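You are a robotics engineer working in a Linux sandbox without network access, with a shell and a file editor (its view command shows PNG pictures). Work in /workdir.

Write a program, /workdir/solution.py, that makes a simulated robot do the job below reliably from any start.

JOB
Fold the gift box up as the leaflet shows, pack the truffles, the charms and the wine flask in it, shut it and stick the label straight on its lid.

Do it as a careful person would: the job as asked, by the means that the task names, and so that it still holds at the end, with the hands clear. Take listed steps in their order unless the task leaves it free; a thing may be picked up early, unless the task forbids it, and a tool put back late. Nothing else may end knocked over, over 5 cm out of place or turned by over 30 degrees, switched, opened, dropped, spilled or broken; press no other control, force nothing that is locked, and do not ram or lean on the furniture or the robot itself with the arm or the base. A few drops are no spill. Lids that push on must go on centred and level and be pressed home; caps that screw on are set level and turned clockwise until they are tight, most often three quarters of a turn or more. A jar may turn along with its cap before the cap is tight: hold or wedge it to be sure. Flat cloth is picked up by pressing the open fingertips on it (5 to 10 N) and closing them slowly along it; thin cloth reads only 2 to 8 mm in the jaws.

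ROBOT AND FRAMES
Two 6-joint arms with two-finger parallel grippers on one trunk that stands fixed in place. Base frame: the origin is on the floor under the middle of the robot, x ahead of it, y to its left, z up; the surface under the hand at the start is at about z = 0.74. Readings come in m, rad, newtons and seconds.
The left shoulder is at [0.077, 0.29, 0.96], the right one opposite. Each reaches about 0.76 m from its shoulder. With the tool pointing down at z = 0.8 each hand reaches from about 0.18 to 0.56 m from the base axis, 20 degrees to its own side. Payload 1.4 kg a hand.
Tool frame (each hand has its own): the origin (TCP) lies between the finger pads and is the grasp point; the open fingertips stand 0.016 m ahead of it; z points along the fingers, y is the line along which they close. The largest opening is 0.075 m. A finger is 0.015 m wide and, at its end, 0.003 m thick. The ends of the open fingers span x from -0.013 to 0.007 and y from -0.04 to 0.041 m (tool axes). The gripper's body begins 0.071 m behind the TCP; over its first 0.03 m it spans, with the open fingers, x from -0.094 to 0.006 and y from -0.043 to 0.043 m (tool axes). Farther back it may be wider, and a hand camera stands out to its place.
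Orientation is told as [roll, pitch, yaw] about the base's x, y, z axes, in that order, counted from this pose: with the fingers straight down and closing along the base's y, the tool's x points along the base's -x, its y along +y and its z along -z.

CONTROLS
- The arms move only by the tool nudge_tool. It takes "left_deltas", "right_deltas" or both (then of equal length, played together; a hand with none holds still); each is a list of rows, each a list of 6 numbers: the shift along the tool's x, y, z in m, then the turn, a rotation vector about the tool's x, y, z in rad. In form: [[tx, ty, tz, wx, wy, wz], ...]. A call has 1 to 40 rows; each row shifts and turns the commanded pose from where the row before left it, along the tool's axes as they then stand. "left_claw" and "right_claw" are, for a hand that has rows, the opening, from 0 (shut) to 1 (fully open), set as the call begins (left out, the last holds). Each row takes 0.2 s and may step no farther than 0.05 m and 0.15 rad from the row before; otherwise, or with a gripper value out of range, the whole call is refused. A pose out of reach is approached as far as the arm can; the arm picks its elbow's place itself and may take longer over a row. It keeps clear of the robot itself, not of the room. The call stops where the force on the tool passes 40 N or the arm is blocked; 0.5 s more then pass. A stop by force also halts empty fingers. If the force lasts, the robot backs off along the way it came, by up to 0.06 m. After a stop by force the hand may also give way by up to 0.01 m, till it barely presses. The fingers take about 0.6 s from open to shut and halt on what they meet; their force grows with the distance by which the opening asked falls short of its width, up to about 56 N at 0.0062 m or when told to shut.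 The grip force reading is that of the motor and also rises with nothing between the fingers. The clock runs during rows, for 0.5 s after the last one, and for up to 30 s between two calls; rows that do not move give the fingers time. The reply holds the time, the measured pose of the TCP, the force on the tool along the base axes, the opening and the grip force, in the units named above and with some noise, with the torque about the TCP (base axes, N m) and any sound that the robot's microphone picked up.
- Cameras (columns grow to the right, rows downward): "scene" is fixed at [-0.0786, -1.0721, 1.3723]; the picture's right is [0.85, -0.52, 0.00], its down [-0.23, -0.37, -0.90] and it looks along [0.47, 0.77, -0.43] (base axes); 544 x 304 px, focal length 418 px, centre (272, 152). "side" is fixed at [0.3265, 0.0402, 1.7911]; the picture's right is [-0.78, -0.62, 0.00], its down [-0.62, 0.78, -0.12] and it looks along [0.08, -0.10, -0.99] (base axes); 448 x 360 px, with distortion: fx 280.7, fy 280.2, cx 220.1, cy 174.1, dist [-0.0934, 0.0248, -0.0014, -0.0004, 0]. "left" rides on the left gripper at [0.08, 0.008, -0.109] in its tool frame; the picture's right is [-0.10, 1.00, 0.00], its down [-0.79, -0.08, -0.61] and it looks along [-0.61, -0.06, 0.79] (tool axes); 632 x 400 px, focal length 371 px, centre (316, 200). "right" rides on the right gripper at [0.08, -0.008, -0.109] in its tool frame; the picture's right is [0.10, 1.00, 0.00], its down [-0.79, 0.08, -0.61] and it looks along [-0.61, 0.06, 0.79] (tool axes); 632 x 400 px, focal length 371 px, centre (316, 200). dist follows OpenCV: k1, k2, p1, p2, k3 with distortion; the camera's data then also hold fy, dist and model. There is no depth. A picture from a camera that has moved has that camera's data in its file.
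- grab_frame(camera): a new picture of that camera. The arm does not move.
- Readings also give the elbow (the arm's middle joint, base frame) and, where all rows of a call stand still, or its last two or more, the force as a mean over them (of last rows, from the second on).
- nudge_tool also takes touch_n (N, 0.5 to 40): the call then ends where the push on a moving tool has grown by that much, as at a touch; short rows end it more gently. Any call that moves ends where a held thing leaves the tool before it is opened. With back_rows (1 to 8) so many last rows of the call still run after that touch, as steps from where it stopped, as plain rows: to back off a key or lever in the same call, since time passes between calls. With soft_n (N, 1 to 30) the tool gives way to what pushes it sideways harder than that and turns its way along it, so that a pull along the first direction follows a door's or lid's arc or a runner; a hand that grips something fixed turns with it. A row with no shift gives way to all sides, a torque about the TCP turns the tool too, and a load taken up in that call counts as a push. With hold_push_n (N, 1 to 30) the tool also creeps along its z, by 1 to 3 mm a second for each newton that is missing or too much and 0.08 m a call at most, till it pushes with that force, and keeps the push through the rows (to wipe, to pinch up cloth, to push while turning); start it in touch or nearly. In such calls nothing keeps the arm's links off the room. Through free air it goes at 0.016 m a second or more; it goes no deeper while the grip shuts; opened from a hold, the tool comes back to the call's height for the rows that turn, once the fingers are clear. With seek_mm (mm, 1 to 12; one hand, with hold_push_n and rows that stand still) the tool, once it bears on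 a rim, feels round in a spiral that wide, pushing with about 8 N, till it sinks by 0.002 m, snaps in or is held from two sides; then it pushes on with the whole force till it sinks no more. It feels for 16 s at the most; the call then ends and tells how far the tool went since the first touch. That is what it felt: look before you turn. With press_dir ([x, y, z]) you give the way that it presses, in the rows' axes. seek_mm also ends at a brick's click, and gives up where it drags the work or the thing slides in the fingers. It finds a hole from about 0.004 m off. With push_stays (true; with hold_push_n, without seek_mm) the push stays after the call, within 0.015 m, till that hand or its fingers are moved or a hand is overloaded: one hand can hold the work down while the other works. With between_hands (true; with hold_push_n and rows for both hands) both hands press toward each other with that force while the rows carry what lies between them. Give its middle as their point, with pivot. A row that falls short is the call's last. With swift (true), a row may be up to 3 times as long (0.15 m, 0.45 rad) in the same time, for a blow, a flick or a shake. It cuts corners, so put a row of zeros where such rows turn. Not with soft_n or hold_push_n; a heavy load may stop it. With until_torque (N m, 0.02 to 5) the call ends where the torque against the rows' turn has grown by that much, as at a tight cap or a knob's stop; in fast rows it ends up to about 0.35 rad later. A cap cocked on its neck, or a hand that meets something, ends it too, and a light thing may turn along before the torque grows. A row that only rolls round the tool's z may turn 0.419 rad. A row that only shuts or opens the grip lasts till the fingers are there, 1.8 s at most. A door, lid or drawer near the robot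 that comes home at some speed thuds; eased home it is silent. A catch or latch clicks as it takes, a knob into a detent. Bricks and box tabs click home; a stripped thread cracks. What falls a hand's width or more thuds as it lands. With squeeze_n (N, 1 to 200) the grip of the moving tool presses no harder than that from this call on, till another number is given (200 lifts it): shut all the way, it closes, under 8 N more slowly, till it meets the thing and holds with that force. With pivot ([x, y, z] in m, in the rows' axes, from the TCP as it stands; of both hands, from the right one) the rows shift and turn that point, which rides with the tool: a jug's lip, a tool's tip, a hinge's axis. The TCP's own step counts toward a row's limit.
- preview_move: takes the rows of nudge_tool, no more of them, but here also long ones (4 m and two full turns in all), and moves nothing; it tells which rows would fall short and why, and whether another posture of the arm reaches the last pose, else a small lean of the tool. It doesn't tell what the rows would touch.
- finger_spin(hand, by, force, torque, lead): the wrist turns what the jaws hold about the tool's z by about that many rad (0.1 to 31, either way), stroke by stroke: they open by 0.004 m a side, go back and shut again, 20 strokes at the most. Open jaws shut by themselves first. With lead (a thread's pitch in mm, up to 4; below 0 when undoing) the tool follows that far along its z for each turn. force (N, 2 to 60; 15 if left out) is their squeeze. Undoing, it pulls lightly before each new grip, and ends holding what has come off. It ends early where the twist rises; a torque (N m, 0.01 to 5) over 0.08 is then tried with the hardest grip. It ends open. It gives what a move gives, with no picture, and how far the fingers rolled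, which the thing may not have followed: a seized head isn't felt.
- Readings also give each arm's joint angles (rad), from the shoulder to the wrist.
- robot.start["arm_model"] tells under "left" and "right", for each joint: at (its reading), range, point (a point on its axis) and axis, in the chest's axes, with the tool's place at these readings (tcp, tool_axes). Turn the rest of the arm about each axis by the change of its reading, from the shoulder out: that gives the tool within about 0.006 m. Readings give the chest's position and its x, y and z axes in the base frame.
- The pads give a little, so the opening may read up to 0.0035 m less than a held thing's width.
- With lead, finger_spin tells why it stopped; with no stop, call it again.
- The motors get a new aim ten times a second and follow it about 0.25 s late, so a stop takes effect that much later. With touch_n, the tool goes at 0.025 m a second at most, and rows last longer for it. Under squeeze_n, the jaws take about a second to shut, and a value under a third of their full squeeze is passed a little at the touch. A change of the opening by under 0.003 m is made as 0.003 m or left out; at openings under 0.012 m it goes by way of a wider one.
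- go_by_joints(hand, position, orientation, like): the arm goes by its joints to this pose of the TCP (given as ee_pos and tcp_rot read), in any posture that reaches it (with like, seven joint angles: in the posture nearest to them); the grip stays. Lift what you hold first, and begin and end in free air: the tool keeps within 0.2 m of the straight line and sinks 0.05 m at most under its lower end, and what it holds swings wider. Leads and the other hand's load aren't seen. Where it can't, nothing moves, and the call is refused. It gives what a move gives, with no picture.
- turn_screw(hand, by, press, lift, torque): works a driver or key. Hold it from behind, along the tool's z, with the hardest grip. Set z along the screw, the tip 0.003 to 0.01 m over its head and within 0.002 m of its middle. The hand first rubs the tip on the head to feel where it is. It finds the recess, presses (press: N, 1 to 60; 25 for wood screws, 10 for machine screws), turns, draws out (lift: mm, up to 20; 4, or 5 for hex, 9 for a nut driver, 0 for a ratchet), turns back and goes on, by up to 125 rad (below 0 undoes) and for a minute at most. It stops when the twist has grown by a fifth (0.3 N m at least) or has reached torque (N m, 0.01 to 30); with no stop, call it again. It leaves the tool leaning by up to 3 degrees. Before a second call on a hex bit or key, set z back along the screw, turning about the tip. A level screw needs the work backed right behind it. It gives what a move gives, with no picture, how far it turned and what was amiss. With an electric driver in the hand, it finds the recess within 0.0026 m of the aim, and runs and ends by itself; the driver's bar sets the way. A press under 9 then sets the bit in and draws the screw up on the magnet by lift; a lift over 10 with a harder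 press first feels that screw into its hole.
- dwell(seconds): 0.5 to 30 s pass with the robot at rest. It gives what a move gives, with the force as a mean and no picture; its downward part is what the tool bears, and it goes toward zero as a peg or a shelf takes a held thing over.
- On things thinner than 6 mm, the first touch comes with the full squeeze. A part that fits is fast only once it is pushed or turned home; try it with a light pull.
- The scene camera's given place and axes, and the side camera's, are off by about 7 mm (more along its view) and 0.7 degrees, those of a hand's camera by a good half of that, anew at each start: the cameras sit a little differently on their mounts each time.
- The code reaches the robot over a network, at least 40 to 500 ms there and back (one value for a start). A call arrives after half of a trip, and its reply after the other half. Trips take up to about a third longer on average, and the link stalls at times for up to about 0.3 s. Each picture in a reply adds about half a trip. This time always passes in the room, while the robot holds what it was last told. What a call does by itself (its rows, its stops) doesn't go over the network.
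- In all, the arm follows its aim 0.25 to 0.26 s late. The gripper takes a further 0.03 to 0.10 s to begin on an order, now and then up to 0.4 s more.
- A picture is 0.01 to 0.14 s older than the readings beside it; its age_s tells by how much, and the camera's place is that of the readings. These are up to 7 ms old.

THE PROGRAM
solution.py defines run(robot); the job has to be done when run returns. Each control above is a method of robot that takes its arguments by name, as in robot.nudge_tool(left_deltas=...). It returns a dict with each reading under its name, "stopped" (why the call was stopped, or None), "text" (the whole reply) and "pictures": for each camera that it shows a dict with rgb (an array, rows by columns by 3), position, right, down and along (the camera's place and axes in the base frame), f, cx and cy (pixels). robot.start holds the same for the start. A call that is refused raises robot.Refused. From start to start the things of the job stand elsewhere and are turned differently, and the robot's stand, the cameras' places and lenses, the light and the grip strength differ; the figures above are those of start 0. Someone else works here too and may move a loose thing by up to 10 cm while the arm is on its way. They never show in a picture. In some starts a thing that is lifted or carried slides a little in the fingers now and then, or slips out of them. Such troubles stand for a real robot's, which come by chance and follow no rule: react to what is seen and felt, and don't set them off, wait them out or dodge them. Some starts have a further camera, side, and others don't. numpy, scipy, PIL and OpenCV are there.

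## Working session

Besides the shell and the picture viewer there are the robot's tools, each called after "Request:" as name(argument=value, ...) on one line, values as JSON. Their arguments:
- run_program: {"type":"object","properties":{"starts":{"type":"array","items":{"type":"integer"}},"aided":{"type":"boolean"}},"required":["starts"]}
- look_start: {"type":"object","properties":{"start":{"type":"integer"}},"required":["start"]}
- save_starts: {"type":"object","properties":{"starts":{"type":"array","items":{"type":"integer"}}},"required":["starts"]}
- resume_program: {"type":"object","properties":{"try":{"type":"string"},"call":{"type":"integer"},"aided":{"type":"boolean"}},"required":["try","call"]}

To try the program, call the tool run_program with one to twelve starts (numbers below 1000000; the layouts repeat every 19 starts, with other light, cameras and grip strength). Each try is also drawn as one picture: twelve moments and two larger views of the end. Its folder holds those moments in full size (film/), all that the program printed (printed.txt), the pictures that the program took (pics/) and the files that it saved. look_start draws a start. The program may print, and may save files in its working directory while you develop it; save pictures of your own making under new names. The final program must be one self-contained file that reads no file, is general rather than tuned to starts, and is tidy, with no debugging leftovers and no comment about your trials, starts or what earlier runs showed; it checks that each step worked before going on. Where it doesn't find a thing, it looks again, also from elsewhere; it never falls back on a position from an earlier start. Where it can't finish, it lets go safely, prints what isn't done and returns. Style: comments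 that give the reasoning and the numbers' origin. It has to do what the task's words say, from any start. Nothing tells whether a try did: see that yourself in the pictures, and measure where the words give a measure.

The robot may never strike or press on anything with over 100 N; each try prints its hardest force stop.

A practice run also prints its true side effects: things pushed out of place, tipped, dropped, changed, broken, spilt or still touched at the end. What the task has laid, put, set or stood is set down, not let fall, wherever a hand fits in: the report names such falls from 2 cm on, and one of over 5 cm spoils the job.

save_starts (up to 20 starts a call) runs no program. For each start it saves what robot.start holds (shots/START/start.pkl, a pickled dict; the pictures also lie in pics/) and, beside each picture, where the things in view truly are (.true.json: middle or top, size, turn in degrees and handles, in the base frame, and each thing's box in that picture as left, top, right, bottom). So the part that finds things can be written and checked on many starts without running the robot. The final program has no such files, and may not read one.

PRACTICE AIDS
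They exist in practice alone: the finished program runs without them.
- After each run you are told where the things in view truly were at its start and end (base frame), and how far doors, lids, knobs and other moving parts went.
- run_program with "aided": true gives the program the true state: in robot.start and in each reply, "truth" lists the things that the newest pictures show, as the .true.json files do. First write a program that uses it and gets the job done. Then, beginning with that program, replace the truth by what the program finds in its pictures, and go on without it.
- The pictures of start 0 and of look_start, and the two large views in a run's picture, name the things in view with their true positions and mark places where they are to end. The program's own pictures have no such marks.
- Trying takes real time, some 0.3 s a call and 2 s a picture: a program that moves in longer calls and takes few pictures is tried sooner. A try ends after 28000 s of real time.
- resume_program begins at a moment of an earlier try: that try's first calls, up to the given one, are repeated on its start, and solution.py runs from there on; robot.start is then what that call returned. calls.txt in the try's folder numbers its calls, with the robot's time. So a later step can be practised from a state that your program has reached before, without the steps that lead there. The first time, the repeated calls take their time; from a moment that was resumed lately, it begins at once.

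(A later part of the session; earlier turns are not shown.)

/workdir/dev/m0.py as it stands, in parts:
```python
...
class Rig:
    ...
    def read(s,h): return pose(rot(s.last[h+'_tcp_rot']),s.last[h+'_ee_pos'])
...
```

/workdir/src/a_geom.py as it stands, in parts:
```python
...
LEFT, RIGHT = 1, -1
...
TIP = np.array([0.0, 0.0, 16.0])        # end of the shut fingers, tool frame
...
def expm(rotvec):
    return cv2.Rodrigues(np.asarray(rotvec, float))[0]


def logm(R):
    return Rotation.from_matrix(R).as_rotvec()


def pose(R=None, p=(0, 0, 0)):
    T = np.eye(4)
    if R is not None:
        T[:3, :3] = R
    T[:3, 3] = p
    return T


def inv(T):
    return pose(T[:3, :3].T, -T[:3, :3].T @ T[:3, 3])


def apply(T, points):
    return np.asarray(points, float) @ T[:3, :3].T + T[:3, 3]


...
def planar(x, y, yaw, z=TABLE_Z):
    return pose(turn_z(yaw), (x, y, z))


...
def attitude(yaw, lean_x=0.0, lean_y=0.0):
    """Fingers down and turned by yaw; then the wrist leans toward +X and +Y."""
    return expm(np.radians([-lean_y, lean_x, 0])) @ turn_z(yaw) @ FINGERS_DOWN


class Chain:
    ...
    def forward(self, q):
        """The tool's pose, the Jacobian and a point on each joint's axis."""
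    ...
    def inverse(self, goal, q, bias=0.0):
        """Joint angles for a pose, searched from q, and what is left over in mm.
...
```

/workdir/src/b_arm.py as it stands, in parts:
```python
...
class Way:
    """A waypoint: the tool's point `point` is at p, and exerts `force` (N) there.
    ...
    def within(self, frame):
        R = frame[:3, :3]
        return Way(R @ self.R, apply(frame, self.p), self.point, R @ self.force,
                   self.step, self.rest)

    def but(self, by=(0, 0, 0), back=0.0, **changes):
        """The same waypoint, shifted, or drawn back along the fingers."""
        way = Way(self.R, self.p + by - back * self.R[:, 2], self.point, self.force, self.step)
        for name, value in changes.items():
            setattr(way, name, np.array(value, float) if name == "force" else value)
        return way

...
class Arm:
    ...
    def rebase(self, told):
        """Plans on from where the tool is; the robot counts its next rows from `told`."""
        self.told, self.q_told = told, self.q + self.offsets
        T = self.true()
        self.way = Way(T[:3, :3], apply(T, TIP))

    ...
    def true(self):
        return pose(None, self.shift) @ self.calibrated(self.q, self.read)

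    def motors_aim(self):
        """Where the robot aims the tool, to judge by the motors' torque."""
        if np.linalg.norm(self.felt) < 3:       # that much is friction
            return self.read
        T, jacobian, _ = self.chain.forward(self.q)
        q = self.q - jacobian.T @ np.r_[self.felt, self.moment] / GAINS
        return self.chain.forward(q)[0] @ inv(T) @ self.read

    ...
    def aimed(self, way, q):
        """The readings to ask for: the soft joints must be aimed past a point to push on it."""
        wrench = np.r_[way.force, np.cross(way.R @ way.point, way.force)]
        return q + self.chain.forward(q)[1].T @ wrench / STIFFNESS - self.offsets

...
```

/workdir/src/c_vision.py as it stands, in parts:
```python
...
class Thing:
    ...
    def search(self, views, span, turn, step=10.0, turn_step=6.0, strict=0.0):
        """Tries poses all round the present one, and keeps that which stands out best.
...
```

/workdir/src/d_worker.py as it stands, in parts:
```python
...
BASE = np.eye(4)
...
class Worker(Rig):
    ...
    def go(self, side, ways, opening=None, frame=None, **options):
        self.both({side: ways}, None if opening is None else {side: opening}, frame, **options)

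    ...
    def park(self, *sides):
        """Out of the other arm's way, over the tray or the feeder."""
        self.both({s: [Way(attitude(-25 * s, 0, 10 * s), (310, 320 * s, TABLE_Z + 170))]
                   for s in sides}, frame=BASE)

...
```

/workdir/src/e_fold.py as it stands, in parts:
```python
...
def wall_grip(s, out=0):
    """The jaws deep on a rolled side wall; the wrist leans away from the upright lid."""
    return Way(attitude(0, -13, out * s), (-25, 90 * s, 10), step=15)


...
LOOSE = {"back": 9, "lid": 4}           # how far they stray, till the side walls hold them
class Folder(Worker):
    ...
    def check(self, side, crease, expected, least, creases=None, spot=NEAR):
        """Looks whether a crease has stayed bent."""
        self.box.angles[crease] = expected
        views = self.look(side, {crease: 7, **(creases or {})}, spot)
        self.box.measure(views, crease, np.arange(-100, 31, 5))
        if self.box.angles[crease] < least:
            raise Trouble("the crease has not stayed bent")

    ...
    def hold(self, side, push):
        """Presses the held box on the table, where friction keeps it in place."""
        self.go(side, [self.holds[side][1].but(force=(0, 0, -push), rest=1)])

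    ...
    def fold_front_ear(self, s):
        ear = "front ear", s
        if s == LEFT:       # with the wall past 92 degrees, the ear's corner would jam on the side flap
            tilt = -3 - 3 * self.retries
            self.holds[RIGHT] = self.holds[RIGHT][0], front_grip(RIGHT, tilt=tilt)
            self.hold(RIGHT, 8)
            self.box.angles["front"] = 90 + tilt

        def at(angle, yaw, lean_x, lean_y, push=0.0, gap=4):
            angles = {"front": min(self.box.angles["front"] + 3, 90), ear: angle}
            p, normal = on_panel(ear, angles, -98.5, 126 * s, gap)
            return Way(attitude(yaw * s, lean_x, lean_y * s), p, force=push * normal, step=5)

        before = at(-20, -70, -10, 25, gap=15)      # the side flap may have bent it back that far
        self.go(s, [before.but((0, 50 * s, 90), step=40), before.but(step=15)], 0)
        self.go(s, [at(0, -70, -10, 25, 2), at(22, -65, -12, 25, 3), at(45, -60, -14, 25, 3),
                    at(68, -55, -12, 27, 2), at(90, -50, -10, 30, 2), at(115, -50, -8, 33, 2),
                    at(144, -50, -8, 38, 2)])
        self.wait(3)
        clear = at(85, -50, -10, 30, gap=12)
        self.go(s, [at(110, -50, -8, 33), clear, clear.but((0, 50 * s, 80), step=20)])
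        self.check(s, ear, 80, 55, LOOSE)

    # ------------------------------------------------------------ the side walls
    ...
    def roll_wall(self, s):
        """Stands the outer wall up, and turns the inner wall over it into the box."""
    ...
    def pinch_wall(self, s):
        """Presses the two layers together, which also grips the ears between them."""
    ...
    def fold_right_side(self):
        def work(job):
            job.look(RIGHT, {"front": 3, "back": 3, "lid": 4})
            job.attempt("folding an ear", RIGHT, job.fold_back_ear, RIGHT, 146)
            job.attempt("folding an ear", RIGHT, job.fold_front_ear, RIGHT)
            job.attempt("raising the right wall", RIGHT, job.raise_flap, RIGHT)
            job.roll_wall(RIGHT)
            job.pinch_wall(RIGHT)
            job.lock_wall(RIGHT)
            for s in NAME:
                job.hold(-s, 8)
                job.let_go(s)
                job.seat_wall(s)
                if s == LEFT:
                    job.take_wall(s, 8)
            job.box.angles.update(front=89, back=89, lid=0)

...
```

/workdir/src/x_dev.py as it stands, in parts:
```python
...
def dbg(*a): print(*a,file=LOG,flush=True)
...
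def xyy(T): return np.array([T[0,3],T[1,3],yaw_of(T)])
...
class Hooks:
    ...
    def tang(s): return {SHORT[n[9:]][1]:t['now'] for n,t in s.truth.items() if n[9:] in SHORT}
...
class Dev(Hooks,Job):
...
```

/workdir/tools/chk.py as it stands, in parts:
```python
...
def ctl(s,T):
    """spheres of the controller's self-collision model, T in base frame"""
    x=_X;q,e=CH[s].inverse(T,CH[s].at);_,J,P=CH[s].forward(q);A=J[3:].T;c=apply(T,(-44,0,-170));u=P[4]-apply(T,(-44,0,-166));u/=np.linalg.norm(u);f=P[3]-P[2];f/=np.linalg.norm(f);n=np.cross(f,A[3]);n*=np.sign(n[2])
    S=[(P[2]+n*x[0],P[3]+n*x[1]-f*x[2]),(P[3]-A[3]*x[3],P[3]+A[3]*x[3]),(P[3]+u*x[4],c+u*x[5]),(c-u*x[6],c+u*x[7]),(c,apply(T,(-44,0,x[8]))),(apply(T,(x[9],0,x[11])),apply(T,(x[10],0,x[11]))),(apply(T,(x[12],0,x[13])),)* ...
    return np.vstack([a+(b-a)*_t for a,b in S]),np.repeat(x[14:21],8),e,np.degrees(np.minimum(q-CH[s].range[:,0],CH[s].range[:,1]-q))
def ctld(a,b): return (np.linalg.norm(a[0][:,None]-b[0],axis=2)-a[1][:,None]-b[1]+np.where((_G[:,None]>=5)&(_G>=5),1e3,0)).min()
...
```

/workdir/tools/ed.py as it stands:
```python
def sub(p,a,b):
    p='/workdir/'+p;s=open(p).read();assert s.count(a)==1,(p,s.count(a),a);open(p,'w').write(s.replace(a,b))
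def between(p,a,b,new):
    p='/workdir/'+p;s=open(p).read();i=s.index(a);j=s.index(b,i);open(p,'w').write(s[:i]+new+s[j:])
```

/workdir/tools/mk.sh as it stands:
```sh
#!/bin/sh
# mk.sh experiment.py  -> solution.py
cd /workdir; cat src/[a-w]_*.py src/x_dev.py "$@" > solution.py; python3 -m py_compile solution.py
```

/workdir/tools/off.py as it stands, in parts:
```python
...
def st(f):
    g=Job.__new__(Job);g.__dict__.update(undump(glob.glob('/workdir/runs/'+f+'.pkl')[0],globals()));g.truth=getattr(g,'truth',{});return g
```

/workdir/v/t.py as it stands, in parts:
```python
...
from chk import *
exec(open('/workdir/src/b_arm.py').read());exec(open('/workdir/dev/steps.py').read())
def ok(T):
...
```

```bash
cd /workdir; tools/py - <<'E'
from off import *
import chk,glob,re
for r in sorted(glob.glob('runs/151_*')+glob.glob('runs/144_*')):
    t=open(r+'/dbg.txt').read();c=re.search(r'c(\d+) pinch_wall R',t)
    if not c: continue
    g=st(r[5:]+'/c'+c[1]);o=[]
    def cmd(s,w):
        A=g.arm[s];q,_=A.chain.inverse(pose(None,-A.stand-A.shift)@w.pose(),A.q);return A.chain.forward(A.aimed(w,q))[0]
    L=chk.ctl(1,g.arm[1].told);s=-1
    o.append(chk.ctld(L,chk.ctl(-1,g.arm[-1].told)))
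    for w in [wall_grip(s, out).but((0, s * (5 - width / 2), 28)) for width, out in ((55, 5), (40, 3), (25, 1))]+[wall_grip(s).but((0,2,28)),wall_grip(s)]:
        o.append(chk.ctld(L,chk.ctl(-1,cmd(-1,w.within(g.box.frame)))))
    print(r[5:],np.round(o).astype(int),xyy(g.box.frame).round(),np.degrees(g.arm[1].offsets[3:]),np.degrees(g.arm[-1].offsets[3:]),apply(inv(g.box.frame)@g.arm[1].true(),TIP))
E
```

```text
144_start246 [39 28 28 29 31 30] [338.0  58.0   2.0] [ 2.4 -0.2  0.4] [ 0.3  1.1 -3.9] [-27.9  86.6   6.1]
144_start247 [43 32 32 32 34 31] [331.0  58.0   0.0] [0.1 2.3 0.2] [0.1 0.7 2.3] [-28.0  85.4   9.4]
144_start248 [50 39 39 39 41 38] [332.0  55.0   2.0] [-0.5  2.4 -1.1] [ 1.8  0.8 -0.7] [-26.4  91.0   6.6]
144_start249 [56 44 44 45 47 45] [344.0 129.0   0.0] [ 0.0 -1.0 -1.6] [-1.8  2.4 -4.3] [-31.4  85.5  10.9]
144_start255 [33 22 22 23 25 24] [332.0  58.0   0.0] [ 1.1 -1.1 -2.2] [-3.9 -1.3  1.5] [-28.6  87.3   8.1]
144_start258 [43 31 32 32 34 34] [335.0  74.0   2.0] [ 2.2  1.0 -2.0] [-1.6  0.6 -1.8] [-28.4  85.9   7.5]
144_start262 [33 21 22 22 24 21] [332.0  56.0   1.0] [0.8 1.5 8.1] [-0.4 -0.5 -0.8] [-28.6  87.0   9.5]
144_start264 [43 31 32 33 35 33] [332.0   2.0   3.0] [1.2 1.7 1.2] [-0.9  1.3 -2.3] [-27.4  88.8   8.7]
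144_start265 [40 28 29 29 31 30] [334.0  66.0   3.0] [ 2.4 -0.2  0.5] [-0.0  0.9 -3.7] [-27.5  87.6   6.9]
151_start256 [39 28 28 29 31 29] [334.0  60.0   1.0] [ 0.9  1.1 -3.0] [-1.6  0.2  4.5] [-29.1  85.5   9.0]
151_start266 [42 30 30 31 32 30] [334.0  59.0   2.0] [-0.5  2.0 -0.3] [0.5 1.2 1.3] [-30.5  87.6   8.4]
151_start269 [47 35 36 36 38 34] [334.0  60.0   2.0] [-0.3  1.9  0.7] [ 1.1  0.1 -2.7] [-29.0  85.8   7.8]
151_start271 [30 19 19 19 21 17] [333.0  57.0   0.0] [-0.6 -1.0 -1.6] [ 0.8 -0.9  4.8] [-30.5  87.9   8.1]
151_start273 [24 13 13 13 15 12] [331.0  74.0   1.0] [ 1.2 -2.0  0.2] [0.4 0.8 0.6] [-30.6  85.0   6.8]
151_start276 [39 27 28 28 30 25] [335.0  56.0   2.0] [-1.5  1.1 -0.6] [ 4.5 -1.9  2.4] [-28.6  89.5   6.9]
151_start278 [26 15 15 15 17 13] [333.0  58.0   1.0] [ 1.8 -0.9 -1.1] [ 1.4 -1.1  2.6] [-31.9  90.3   3.2]
151_start280 [53 41 42 43 45 46] [344.0 124.0   1.0] [ 2.1  2.8 -1.7] [-6.4  0.2  0.9] [-28.7  85.8   6.5]
151_start281 [34 23 23 23 25 23] [335.0  55.0   1.0] [0.7 1.8 8.4] [-0.4 -0.5  0.3] [-30.0  91.8  10.3]
```

```bash
cd /workdir; tools/py - <<'E'
from off import *
import chk,glob,re
r='runs/151_start273';t=open(r+'/dbg.txt').read();c=re.search(r'c(\d+) pinch_wall R',t)
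g=st(r[5:]+'/c'+c[1])
def cmd(s,w):
    A=g.arm[s];q,_=A.chain.inverse(pose(None,-A.stand-A.shift)@w.pose(),A.q);return A.chain.forward(A.aimed(w,q))[0]
def f(B,L,R):
    a,b=chk.ctl(1,cmd(1,L.within(B))),chk.ctl(-1,cmd(-1,R.within(B)))
    D=np.linalg.norm(a[0][:,None]-b[0],axis=2)-a[1][:,None]-b[1]+np.where((chk._G[:,None]>=5)&(chk._G>=5),1e3,0);i,j=np.unravel_index(D.argmin(),D.shape)
    return '%.0f(%d,%d)'%(D.min(),i,j)
L=wall_grip(1).but(force=(0,0,-8));R=wall_grip(-1).but((0,2,28))
for x in (320,335,350,370):
    print(x,[f(planar(x,y,yw),L,R) for y in (0,60,130) for yw in (-10,0,10)])
B=planar(332,60,0)
for lx in (-5,-13,-20,-25):
    print(lx,[f(B,Way(attitude(0,lx,0),(X,90,z),force=(0,0,-8)),R) for X in (-25,-10) for z in (10,35)])
print('force',[f(B,L.but(force=(0,fy,fz)),R) for fz in (0,-4,-8) for fy in (0,2,-2)])
print('out',[f(B,wall_grip(1,a).but(force=(0,0,-8)),wall_grip(-1,b).but((0,2,28))) for a in (0,2,4) for b in (0,3)])
E
```

```text
320 ['23(23,23)', '24(23,23)', '33(23,23)', '27(22,23)', '25(23,23)', '28(23,23)', '37(21,23)', '33(22,23)', '31(23,23)']
335 ['25(23,23)', '27(23,23)', '35(23,23)', '29(22,23)', '27(23,23)', '30(23,23)', '38(21,23)', '35(22,23)', '33(23,23)']
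350 ['28(23,23)', '30(23,23)', '37(23,23)', '31(22,23)', '30(23,23)', '33(23,23)', '40(21,23)', '37(22,23)', '36(23,23)']
370 ['31(23,23)', '33(23,23)', '39(23,23)', '34(22,23)', '33(23,23)', '36(23,23)', '41(21,23)', '39(22,23)', '38(23,23)']
-5 ['33(21,23)', '29(23,23)', '38(20,23)', '36(22,23)']
-13 ['27(23,23)', '23(23,23)', '29(23,23)', '26(23,23)']
-20 ['29(23,23)', '26(23,23)', '27(23,23)', '24(23,23)']
-25 ['35(23,23)', '32(23,23)', '30(23,23)', '28(23,23)']
force ['25(23,23)', '27(23,23)', '23(23,23)', '26(23,23)', '28(23,23)', '24(23,23)', '27(23,23)', '29(23,23)', '25(23,23)']
out ['27(23,23)', '38(23,23)', '34(23,23)', '45(23,23)', '42(23,23)', '53(23,23)']
```

```bash
cd /workdir; tools/py - <<'E'
from off import *
import chk,glob,re
for r in sorted(glob.glob('runs/151_*')+glob.glob('runs/144_*')):
    t=open(r+'/dbg.txt').read();c=re.search(r'c(\d+) pinch_wall R',t)
    if not c: continue
    g=st(r[5:]+'/c'+c[1]);o=[]
    def cmd(s,w):
        A=g.arm[s];q,_=A.chain.inverse(pose(None,-A.stand-A.shift)@w.pose(),A.q);return A.chain.forward(A.aimed(w,q))[0]
    R=chk.ctl(-1,cmd(-1,wall_grip(-1).but((0,2,28)).within(g.box.frame)));A=g.arm[1]
    o=[chk.ctld(chk.ctl(1,T),R) for T in (A.told,A.read,cmd(1,wall_grip(1).but(force=(0,0,-8)).within(g.box.frame)))]
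    T=inv(g.box.frame)@A.true()
    print(r[5:],np.round(o).astype(int),xyy(inv(g.box.frame)@g.holds[1][0]),A.felt,'lean %.1f'%np.degrees(np.arcsin(-T[1,2])),'sh',A.shift[1].round(1),g.arm[-1].shift[1].round(1))
E
```

```text
144_start246 [31 31 40] [-4.6 -9.0 -1.3] [-1.0  1.3  6.2] lean -1.0 sh 1.5 0.3
144_start247 [34 34 44] [-0.5 -9.0  0.2] [-1.0  0.9 13.0] lean -1.0 sh 1.7 0.8
144_start248 [41 42 45] [-1.2 -4.7 -0.7] [-0.5  1.8  4.8] lean -1.1 sh 1.0 0.5
144_start249 [47 48 56] [-3.9 -8.4 -0.1] [ 0.1 -1.1  8.9] lean -0.5 sh 2.4 2.2
144_start255 [25 25 33] [-1.1 -8.3 -0.3] [-0.2  0.3  7.9] lean -0.9 sh 1.6 0.6
144_start258 [34 34 44] [-3.7 -9.8 -1.6] [-0.5  0.6  2.8] lean -1.0 sh 1.0 0.9
144_start262 [24 22 30] [-2.5 -6.6 -0.8] [-0.3  0.9 10.3] lean -0.8 sh 2.5 -0.4
144_start264 [35 34 41] [-2.7 -7.4 -1.2] [-0.3  1.3 11.3] lean -1.1 sh 2.6 -0.7
144_start265 [31 31 38] [-2.5 -7.3 -1.7] [ 0.2  1.1 10.6] lean -0.7 sh 1.3 0.4
151_start256 [31 29 40] [-3.9 -8.9 -0.9] [-1.6  1.3  1.6] lean -0.9 sh 2.3 1.6
151_start266 [32 32 41] [-4.0 -8.8 -1.6] [1.3 1.5 9.1] lean -0.9 sh 2.5 -1.2
151_start269 [38 37 47] [-2.9 -9.0 -1.0] [-1.3  1.2 12.1] lean -0.8 sh 0.2 0.4
151_start271 [21 21 30] [-3.2 -8.2 -0.2] [0.6 1.1 8.6] lean -1.3 sh 2.2 0.3
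151_start273 [15 13 27] [ -0.4 -12.3  -0.5] [0.6 0.1 1.9] lean -2.1 sh 4.0 1.8
151_start276 [30 31 37] [-4.1 -7.4 -1.5] [0.1 1.3 7.7] lean -1.0 sh 1.5 0.1
151_start278 [17 21 25] [-3.2 -8.4 -1.1] [0.0 3.0 6.9] lean -1.4 sh 1.6 -1.5
151_start280 [45 46 55] [-5.5 -9.9 -1.5] [-0.2  0.9  2.9] lean -0.9 sh 0.3 0.3
151_start281 [25 23 30] [-4.9 -4.7 -1.0] [0.1 2.8 8.4] lean -1.7 sh 2.5 -0.7
```

```bash
cd /workdir; tools/py - <<'E'
from off import *
import glob,re
o=[]
for r in sorted(glob.glob('runs/151_*')+glob.glob('runs/144_*')+glob.glob('runs/142_*')):
    t=open(r+'/dbg.txt').read()
    for s,n in ((1,'L'),(-1,'R')):
        c=re.search(r'c(\d+) raise_flap '+n,t)
        if not c: continue
        g=st(r[5:]+'/c'+c[1]);T=Hooks.tang(g)
        o.append('%s %s f%.0f/%.0f b%.0f/%.0f'%(r[-3:],n,g.box.angles['front ear',s],T['front ear',s],g.box.angles['back ear',s],T['back ear',s]))
print(' | '.join(o))
E
grep -n "def measure" -A22 src/c_vision.py
```

```text
250 L f84/84 b77/75 | 250 R f84/84 b90/84 | 251 L f78/83 b76/74 | 251 R f84/84 b89/85 | 252 L f79/82 b76/73 | 252 R f90/82 b89/83 | 253 L f83/84 b77/73 | 253 R f84/83 b85/80 | 254 L f78/82 b76/73 | 254 R f84/81 b85/81 | 257 L f79/84 b76/74 | 257 R f84/83 b89/83 | 259 L f84/84 b77/74 | 259 R f84/81 b84/82 | 260 L f79/83 b77/73 | 260 R f83/80 b85/82 | 261 L f81/82 b77/74 | 261 R f83/80 b84/80 | 263 L f83/84 b77/72 | 263 R f83/82 b89/82 | 246 L f79/83 b76/73 | 246 R f78/82 b84/81 | 247 L f83/83 b77/73 | 247 R f89/86 b89/83 | 248 L f78/82 b74/72 | 248 R f83/78 b85/80 | 249 L f83/84 b77/70 | 249 R f84/83 b84/82 | 255 L f78/83 b75/72 | 255 R f84/84 b84/82 | 258 L f80/83 b76/73 | 258 R f84/80 b84/80 | 262 L f78/84 b81/75 | 262 R f84/83 b90/82 | 264 L f78/82 b77/73 | 264 R f78/84 b85/81 | 265 L f84/84 b75/73 | 265 R f78/83 b85/83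 | 256 L f79/83 b76/75 | 256 R f84/80 b85/81 | 266 L f83/85 b82/75 | 266 R f84/84 b85/82 | 269 L f86/86 b78/74 | 269 R f84/83 b89/84 | 271 L f79/80 b76/73 | 271 R f84/82 b85/83 | 273 L f78/82 b72/70 | 273 R f84/83 b85/82 | 276 L f86/83 b77/74 | 276 R f84/80 b85/82 | 278 L f83/84 b76/74 | 278 R f79/83 b95/88 | 280 L f85/85 b81/75 | 280 R f83/79 b84/80 | 281 L f78/82 b81/76 | 281 R f83/82 b85/82 | 283 L f74/74 b77/73
345:    def measure(self, views, crease, turns):
346-        """Changes a crease by that of the turns which fits best; a tie goes to the least.
347-
348-        Red card before red card has no silhouette, but its cut edge shows to the first view.
349-        """
350-        expected, costs = self.angles.get(crease, 0.0), []
351-        for turn in turns:
352-            self.angles[crease] = expected + turn
353-            lines = sum(self.cut_edge(view, crease) for view in views[:1])
354-            costs.append(self.mismatch(views) - lines + 0.01 * abs(turn))
355-        self.angles[crease] = expected + turns[np.argmin(costs)]
356-
357-
358-def finger_apex(red, guess):
359-    """The top of a dark fingertip in a picture's red channel, near the pixel `guess`."""
360-    x, y = np.round(guess).astype(int) - 30
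361-    patch = cv2.resize(red[y:y + 60, x:x + 60], None, fx=4, fy=4, interpolation=cv2.INTER_CUBIC)
362-    dark, bright = np.percentile(patch[-40:], 12), np.median(patch[:40])
363-    mask = cv2.morphologyEx((patch < (dark + bright) / 2).astype(np.uint8), cv2.MORPH_OPEN,
364-                            np.ones((7, 7), np.uint8))
365-    count, labels = cv2.connectedComponents(mask)
366-    if bright < 1.5 * dark + 10 or count < 2:
367-        return None
```

```bash
cd /workdir; tools/py - <<'E'
from ed import *
sub('src/b_arm.py','''    def motors_aim(self):
        """Where the robot aims the tool, to judge by the motors' torque."""
        if np.linalg.norm(self.felt) < 3:       # that much is friction
            return self.read
''','''    def fell_short(self, last, goal, text):
        """Where the robot aims the tool after a row from `last` that has not reached `goal`."""
        barred = re.search(self.name + r" hand out of.*would meet.*by ([\\d.]+) m and ([\\d.]+) rad", text)
        if barred:      # it has stopped on its way; 100 mm weigh as much as a radian
            back = inv(goal) @ last
            turn = logm(back[:3, :3])
            length = np.linalg.norm(back[:3, 3]) + 100 * np.linalg.norm(turn) + 1e-6
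            t = min((1e3 * float(barred[1]) + 100 * float(barred[2])) / length, 1)
            return goal @ pose(expm(t * turn), t * back[:3, 3])
        # A joint is at its stop, so the motors' torque has to tell. Up to 3 N are friction.
        if np.linalg.norm(self.felt) < 3:
            return self.read
''')
sub('src/b_arm.py','''            fell_short = dict(re.findall(r"(left|right) hand out of reach[^:]*: row (\\d+)", text))
            sent = min([40, *map(int, fell_short.values())])
            for s, p in poses.items():
                arm = self.arm[s]
                if why:
                    arm.told = arm.read
                else:
                    arm.told = arm.motors_aim() if arm.name in fell_short else p[:sent][-1]
''','''            fell_short = dict(re.findall(r"(left|right) hand out of reach[^:]*: row (\\d+)", text))
            sent = min([40, *map(int, fell_short.values())])
            for s, p in poses.items():
                arm = self.arm[s]
                last, arm.told = [arm.told, *p[:sent]][-2:]
                if why:
                    arm.told = arm.read
                elif arm.name in fell_short:
                    arm.told = arm.fell_short(last, arm.told, text)
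''')
sub('src/e_fold.py','''        self.go(s, [before.but((0, 50 * s, 90), step=40), before.but(step=15)], 0)
''','''        self.go(s, [before.but((0, 50 * s, 90), step=40)], 0)       # open, the jaws would meet the shelf
        self.go(s, [before.but(step=15)])
''')
sub('src/e_fold.py','''        self.check(s, ear, 80, 55, LOOSE)
''','''        # An ear that stands far out is lifted by the side wall, and takes the front wall back with it.
        self.check(s, ear, 80, 76 if self.retries < 2 else 55, LOOSE)
''')
sub('src/e_fold.py','''            job.roll_wall(RIGHT)
            job.pinch_wall(RIGHT)
''','''            job.roll_wall(RIGHT)
            # The pushes have shifted the box, and the holding wrist has to follow to leave room.
            job.holds[LEFT] = job.box.frame, job.holds[LEFT][1]
            job.hold(LEFT, 8)
            job.pinch_wall(RIGHT)
''')
E
grep -n "motors_aim" src/*.py tools/*.py; grep -h "out of reach" runs/151_start283/*.txt | head -3
cat > dev/n2.py <<'E'

def run(robot):
    g=robot.g=Dev(robot);g.keep=False
    g.park(RIGHT)
    A=g.arm[1];s=1
    for R0,R1,step in ((attitude(-70,-10,25),attitude(-70,-10,25),15),(attitude(-70,-10,25),attitude(-70,-10,25),30),(attitude(-50,0,35),attitude(-70,-10,25),10),(attitude(-90,10,10),attitude(-70,-15,25),30),(attitude(-30,0,35),attitude(-70,-10,25),5)):
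      for x in (205,190):
        g.go(1,[Way(R0,(260,-20,800),rest=6)],0,BASE)
        try: g.go(1,[Way(R1,(x,-20,790),step=step)],0,BASE)
        except Trouble as t: dbg('T')
        d=A.read[:3,3]-A.told[:3,3];f=A.felt
        g.go(1,[Way(R0,(260,-20,800),rest=9)],0,BASE);dbg(d,f,'end',A.read[:3,3]-A.told[:3,3],np.degrees(logm(A.read[:3,:3]@A.told[:3,:3].T)));A.rebase(A.read)
E
tools/mk.sh dev/n2.py
```

```text
283 c119 fold_front_ear L TROUBLE a pose is out of reach | B~67 F=88 L~5 b=68 lbe=73 lfe=-11 rfe=-7 box(324 -148 y2 t0)
```

Request:
run_program(starts=[283], aided=true)

```text
start 283: the program ran to its end; ended at 102 s after 51 calls; force stops 0; side effects: none; picture: runs/156_start283/film.png
truly, at the start (base frame, m): gift box middle [0.463, -0.119, 0.741], turned -99.0 degrees; truffles middle [0.468, 0.218, 0.753], turned -67.0 degrees; gift box inside top [0.467, -0.12, 0.743], turned -99.0 degrees; charms middle [0.39, 0.184, 0.753], turned -67.0 degrees; wine flask middle [0.547, 0.251, 0.755], turned 23.0 degrees; label middle [0.402, -0.514, 0.815], turned -127.0 degrees; gift box left front ear middle [0.391, 0.009, 0.741], turned to -0.0 degrees (shut 90.0, open 0.0); gift box right front ear middle [0.355, -0.219, 0.741], turned to -0.0 degrees (shut 90.0, open 0.0); gift box front wall middle [0.372, -0.105, 0.741], turned to 0.0 degrees (shut 90.0, open 0.0); gift tray middle [0.468, 0.218, 0.746], turned -67.0 degrees; gift box left inner wall middle [0.495, 0.085, 0.741], turned to 0.0 degrees (shut 90.0, open 0.0); gift box left wall top middle [0.489, 0.047, 0.741], turned to 0.0 degrees (shut 90.0, open 0.0); gift box left outer wall middle [0.483, 0.008, 0.741], turned to -0.0 degrees (shut 90.0, open 0.0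); gift box right outer wall middle [0.443, -0.247, 0.741], turned to -0.0 degrees (shut 90.0, open 0.0); gift box right wall top middle [0.437, -0.285, 0.741], turned to 0.0 degrees (shut 90.0, open 0.0); gift box right inner wall middle [0.431, -0.323, 0.741], turned to 0.0 degrees (shut 90.0, open 0.0)
truly, at the end (base frame, m): gift box middle [0.463, -0.119, 0.741], turned -99.0 degrees; truffles middle [0.468, 0.218, 0.753], turned -67.0 degrees; gift box inside top [0.467, -0.12, 0.743], turned -99.0 degrees; charms middle [0.39, 0.184, 0.753], turned -67.0 degrees; wine flask middle [0.547, 0.251, 0.755], turned 23.0 degrees; label middle [0.402, -0.514, 0.815], turned -127.0 degrees; gift box left front ear middle [0.391, 0.009, 0.741], turned to -0.0 degrees (shut 90.0, open 0.0); gift box front wall middle [0.372, -0.105, 0.741], turned to 0.0 degrees (shut 90.0, open 0.0); gift box right front ear middle [0.355, -0.219, 0.741], turned to -0.0 degrees (shut 90.0, open 0.0); gift box right inner wall middle [0.431, -0.323, 0.741], turned to 0.0 degrees (shut 90.0, open 0.0); gift box right wall top middle [0.437, -0.285, 0.741], turned to 0.0 degrees (shut 90.0, open 0.0); gift box left outer wall middle [0.483, 0.008, 0.741], turned to -0.0 degrees (shut 90.0, open 0.0); gift box left wall top middle [0.489, 0.047, 0.741], turned to 0.0 degrees (shut 90.0, open 0.0); gift box right outer wall middle [0.443, -0.247, 0.741], turned to -0.0 degrees (shut 90.0, open 0.0); gift box left inner wall middle [0.495, 0.085, 0.741], turned to 0.0 degrees (shut 90.0, open 0.0); label feeder middle [0.436, -0.539, 0.777], turned -127.0 degrees
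truly, parts that move: gift box left front ear turns from 90 (shut) to 0 (open) degrees: -0 at the start, -0 to -0 on the way, -0 at the end; gift box right front ear turns from 90 (shut) to 0 (open) degrees: -0 at the start, -0 to -0 on the way, -0 at the end; gift box front wall turns from 90 (shut) to 0 (open) degrees: 0 at the start, 0 to 0 on the way, 0 at the end; gift box left inner wall turns from 90 (shut) to 0 (open) degrees: 0 at the start, 0 to 0 on the way, 0 at the end; gift box left wall top turns from 90 (shut) to 0 (open) degrees: 0 at the start, 0 to 0 on the way, 0 at the end; gift box left outer wall turns from 90 (shut) to 0 (open) degrees: -0 at the start, -0 to -0 on the way, -0 at the end; gift box right outer wall turns from 90 (shut) to 0 (open) degrees: -0 at the start, -0 to -0 on the way, -0 at the end; gift box right wall top turns from 90 (shut) to 0 (open) degrees: 0 at the start, 0 to 0 on the way, 0 at the end
```

```bash
cd /workdir; cut -c1-200 runs/156_start283/dbg.txt | sed 's/left hand : //; s/the arm would meet the robot.s//' | head -60
```

```text
   !! row 4 (row 4:  body; short by 0.004 m and 0.0 rad)
[-0.9  0.5  0.6] [ 0.7 -1.4  0.3] end [ 1.0 -0.2  2.0] [-0.2  0.0  0.2]
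   !! row 4 (row 4:  body; short by 0.007 m and 0.0 rad)
   !! row 1 (row 1:  body; short by 0.022 m and 0.0 rad)
T
[-1.0  0.6 -2.7] [-0.1 -0.9 -0.7] end [ 0.3 -0.2 -2.4] [ 0.1 -0.4 -0.2]
   !! row 2 (row 2:  body; short by 0.006 m and 0.0 rad)
[-2.5  1.3  0.4] [ 0.4 -1.6 -0.7] end [-2.4 -0.3  1.0] [0.1 0.1 0.4]
   !! row 3 (row 3:  body; short by 0.019 m and 0.0 rad)
T
[-0.2  2.3 -1.7] [ 1.8 -2.2 -1.0] end [2.0 0.1 0.5] [ 0.0  0.0 -0.3]
   !! row 6 (row 6:  body; short by 0.007 m and 0.052 rad)
[-0.4  1.4  0.4] [ 0.6 -1.6 -0.1] end [0.3 0.0 0.9] [ 0.0  0.2 -0.0]
   !! row 6 (row 6:  body; short by 0.01 m and 0.052 rad)
   !! row 1 (row 1:  body; short by 0.012 m and 0.087 rad)
   !! row 1 (row 1:  body; short by 0.014 m and 0.087 rad)
   !! row 1 (row 1:  body; short by 0.012 m and 0.087 rad)
   !! row 1 (row 1:  body; short by 0.014 m and 0.087 rad)
   !! row 1 (row 1:  body; short by 0.012 m and 0.087 rad)
   !! row 1 (row 1:  body; short by 0.013 m and 0.087 rad)
   !! row 1 (row 1:  body; short by 0.014 m and 0.087 rad)
   !! row 1 (row 1:  body; short by 0.013 m and 0.087 rad)
   !! row 1 (row 1:  body; short by 0.013 m and 0.087 rad)
T
[ 0.2  1.9 -0.1] [ 0.2 -1.4 -0.9] end [1.1 0.6 1.3] [-0.4  0.0  0.3]
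   !! row 5 (row 5:  body; short by 0.009 m and 0.087 rad)
[-2.2  1.4 -0.1] [ 1.1 -1.5 -0.7] end [-2.2  1.8  0.2] [-0.4  0.1  0.5]
   !! row 5 (row 5:  body; short by 0.015 m and 0.122 rad)
T
[ 0.2  0.1 -0.8] [ 1.0 -1.2 -0.6] end [0.7 1.9 0.2] [-0.0  0.1 -0.2]
   !! row 11 (row 11:  body; short by 0.005 m and 0.07 rad)
   !! row 1 (row 1:  body; short by 0.009 m and 0.122 rad)
T
[ 0.3 -1.2 -1.0] [ 1.0 -1.2 -0.7] end [-0.2 -0.6  0.8] [ 0.3  0.1 -0.2]
   !! row 11 (row 11:  body; short by 0.005 m and 0.052 rad)
   !! row 1 (row 1:  body; short by 0.007 m and 0.087 rad)
   !! row 1 (row 1:  body; short by 0.013 m and 0.14 rad)
   !! row 1 (row 1:  body; short by 0.012 m and 0.14 rad)
   !! row 1 (row 1:  body; short by 0.012 m and 0.14 rad)
   !! row 1 (row 1:  body; short by 0.012 m and 0.14 rad)
   !! row 1 (row 1:  body; short by 0.014 m and 0.14 rad)
   !! row 1 (row 1:  body; short by 0.013 m and 0.14 rad)
   !! row 1 (row 1:  body; short by 0.011 m and 0.14 rad)
   !! row 1 (row 1:  body; short by 0.011 m and 0.122 rad)
T
[ 3.6 -1.7 -0.9] [ 1.0 -0.7  0.3] end [ 1.3 -0.6 -1.2] [-0.7  1.2  1.7]
```

```bash
cd /workdir; grep -n -B3 -A4 " N $" runs/151_start278/dbg.txt | cut -c1-190; echo ---280; tail -12 runs/151_start280/dbg.txt | cut -c1-200; echo ---281; grep -n "fold_wing\|fold_tuck" -B1 runs/151_start281/dbg.txt | cut -c1-170; echo ---273;  grep -n -B3 -A8 " N $" runs/151_start273/dbg.txt | cut -c1-190
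```

```text
---280
    label v96 label e(-0.4 7.8 y-0.4) sh [ 0.2  0.5 -2.6]
1044 c378 peel_label  | B~91 F~89 L~91 T~88 b=90 lbe=90 lfe~90 li~87 lo=90 lt=93 lw~93 rbe~90 rfe=90 ri=86 ro=90 rt=93 rw=94 box(339 -18 y16 t0)
    settle off 5.0
     aimed [3.5 2.7 0.0] v99 0
1075 c391 lay_label  | B~91 F=89 L=91 T=88 b=88 lbe=90 lfe~90 li~87 lo~90 lt=92 lw=93 rbe~90 rfe=90 ri=86 ro~90 rt=93 rw=94 box(338 -19 y16 t0)
    look R v100 q1.00  e(4.3 8.8 y-0.7) ri+4 rt-3 li+3 lw-3 rw-4 sh [1.4 0.6 4.3]
    onlid v101 [ 7.8 -5.8  1.3] true [  6.4 -24.7  -1.0]
1128 c400 press_label  | B=91 F=89 L=91 T=88 lbe~90 lfe~90 li~87 lo~90 lt~92 lw~93 rbe=90 rfe=90 ri=86 ro=90 rt=93 rw=94 box(338 -19 y16 t0)
    look R v102 q1.00  e(4.4 8.8 y-0.7) ri+4 rt-3 li+3 lw-3 rw-4 sh [0.8 1.0 4.0]
    onlid v103 [ 7.7 -5.8  1.2] true [  6.4 -24.7  -1.0]
SAVED s8 call 415 t=1133
END B~91 F~89 L~91 T~88 b=88 lbe=90 lfe~90 li~87 lo=90 lt=92 lw~93 rbe~90 rfe=90 ri=86 ro=90 rt=93 rw=94 box(338 -19 y16 t0) c[-3, 0, 28, -1, 0] l[6, -25, 72, -1, 3] t[-2, 7, 11, -1, 0] w[-2, 2, 46, -
---281
95-    look R v83 q0.98  e(-0.1 1.9 y-0.2) lt-3 rt-3 ri+4 sh [ 0.8 -1.9 -3.2]
96:828 c339 fold_wing R | B~89 F~90 L~-6 lbe~90 lfe~90 li~88 lo~90 lt~93 rbe~90 rfe~90 ri~86 ro~90 rt~93 rw~94 box(342 1 y10 t0)
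--
98-    look L v87 q0.91  e(-2.1 -2.6 y-0.5) rt-3 ri+4 rw+4 sh [ 2.2  0.9 -0.6]
99:879 c356 fold_wing L TROUBLE the crease has not stayed bent | B~89 F~90 L~-6 lbe~90 lfe~90 li~88 lo~90 lt~91 lw~91 rbe~90 rfe~90 ri~86 ro~90 rt~93 rw~93 box(343 1 y10 
--
101-    look L v91 q0.93  e(-1.5 -2.4 y-0.4) rt-3 ri+4 rw+4 sh [ 2.3  0.2 -0.6]
102:918 c368 fold_wing L TROUBLE the crease has not stayed bent | B~89 F~90 L~-5 lbe~90 lfe~90 li~88 lo~90 lt~91 lw~95 rbe~90 rfe~90 ri~86 ro~90 rt~93 rw~93 box(343 1 y10
--
105-    look L v95 q0.93  e(-1.8 -2.7 y-0.6) rt-3 ri+4 rw+4 lw-4 sh [ 2.2  0.3 -0.5]
106:955 c380 fold_wing L | B~89 F~90 L~-5 lbe~90 lfe~90 li~88 lo~90 lt~91 lw~96 rbe~90 rfe~90 ri~86 ro~90 rt~93 rw~93 box(343 1 y10 t0)
107-    look L v97 q0.93  e(-1.7 -2.6 y0.6) rt-3 ri+4 rw+4 lw-29 T+4 sh [0.9 0.5 3.4]
108:976 c388 fold_tuck  | B~90 F~90 L~-12 T~49 lbe~90 lfe~90 li~88 lo~90 lt~91 lw~96 rbe~90 rfe~90 ri~86 ro~90 rt~93 rw~93 box(344 1 y9 t0)
---273
```

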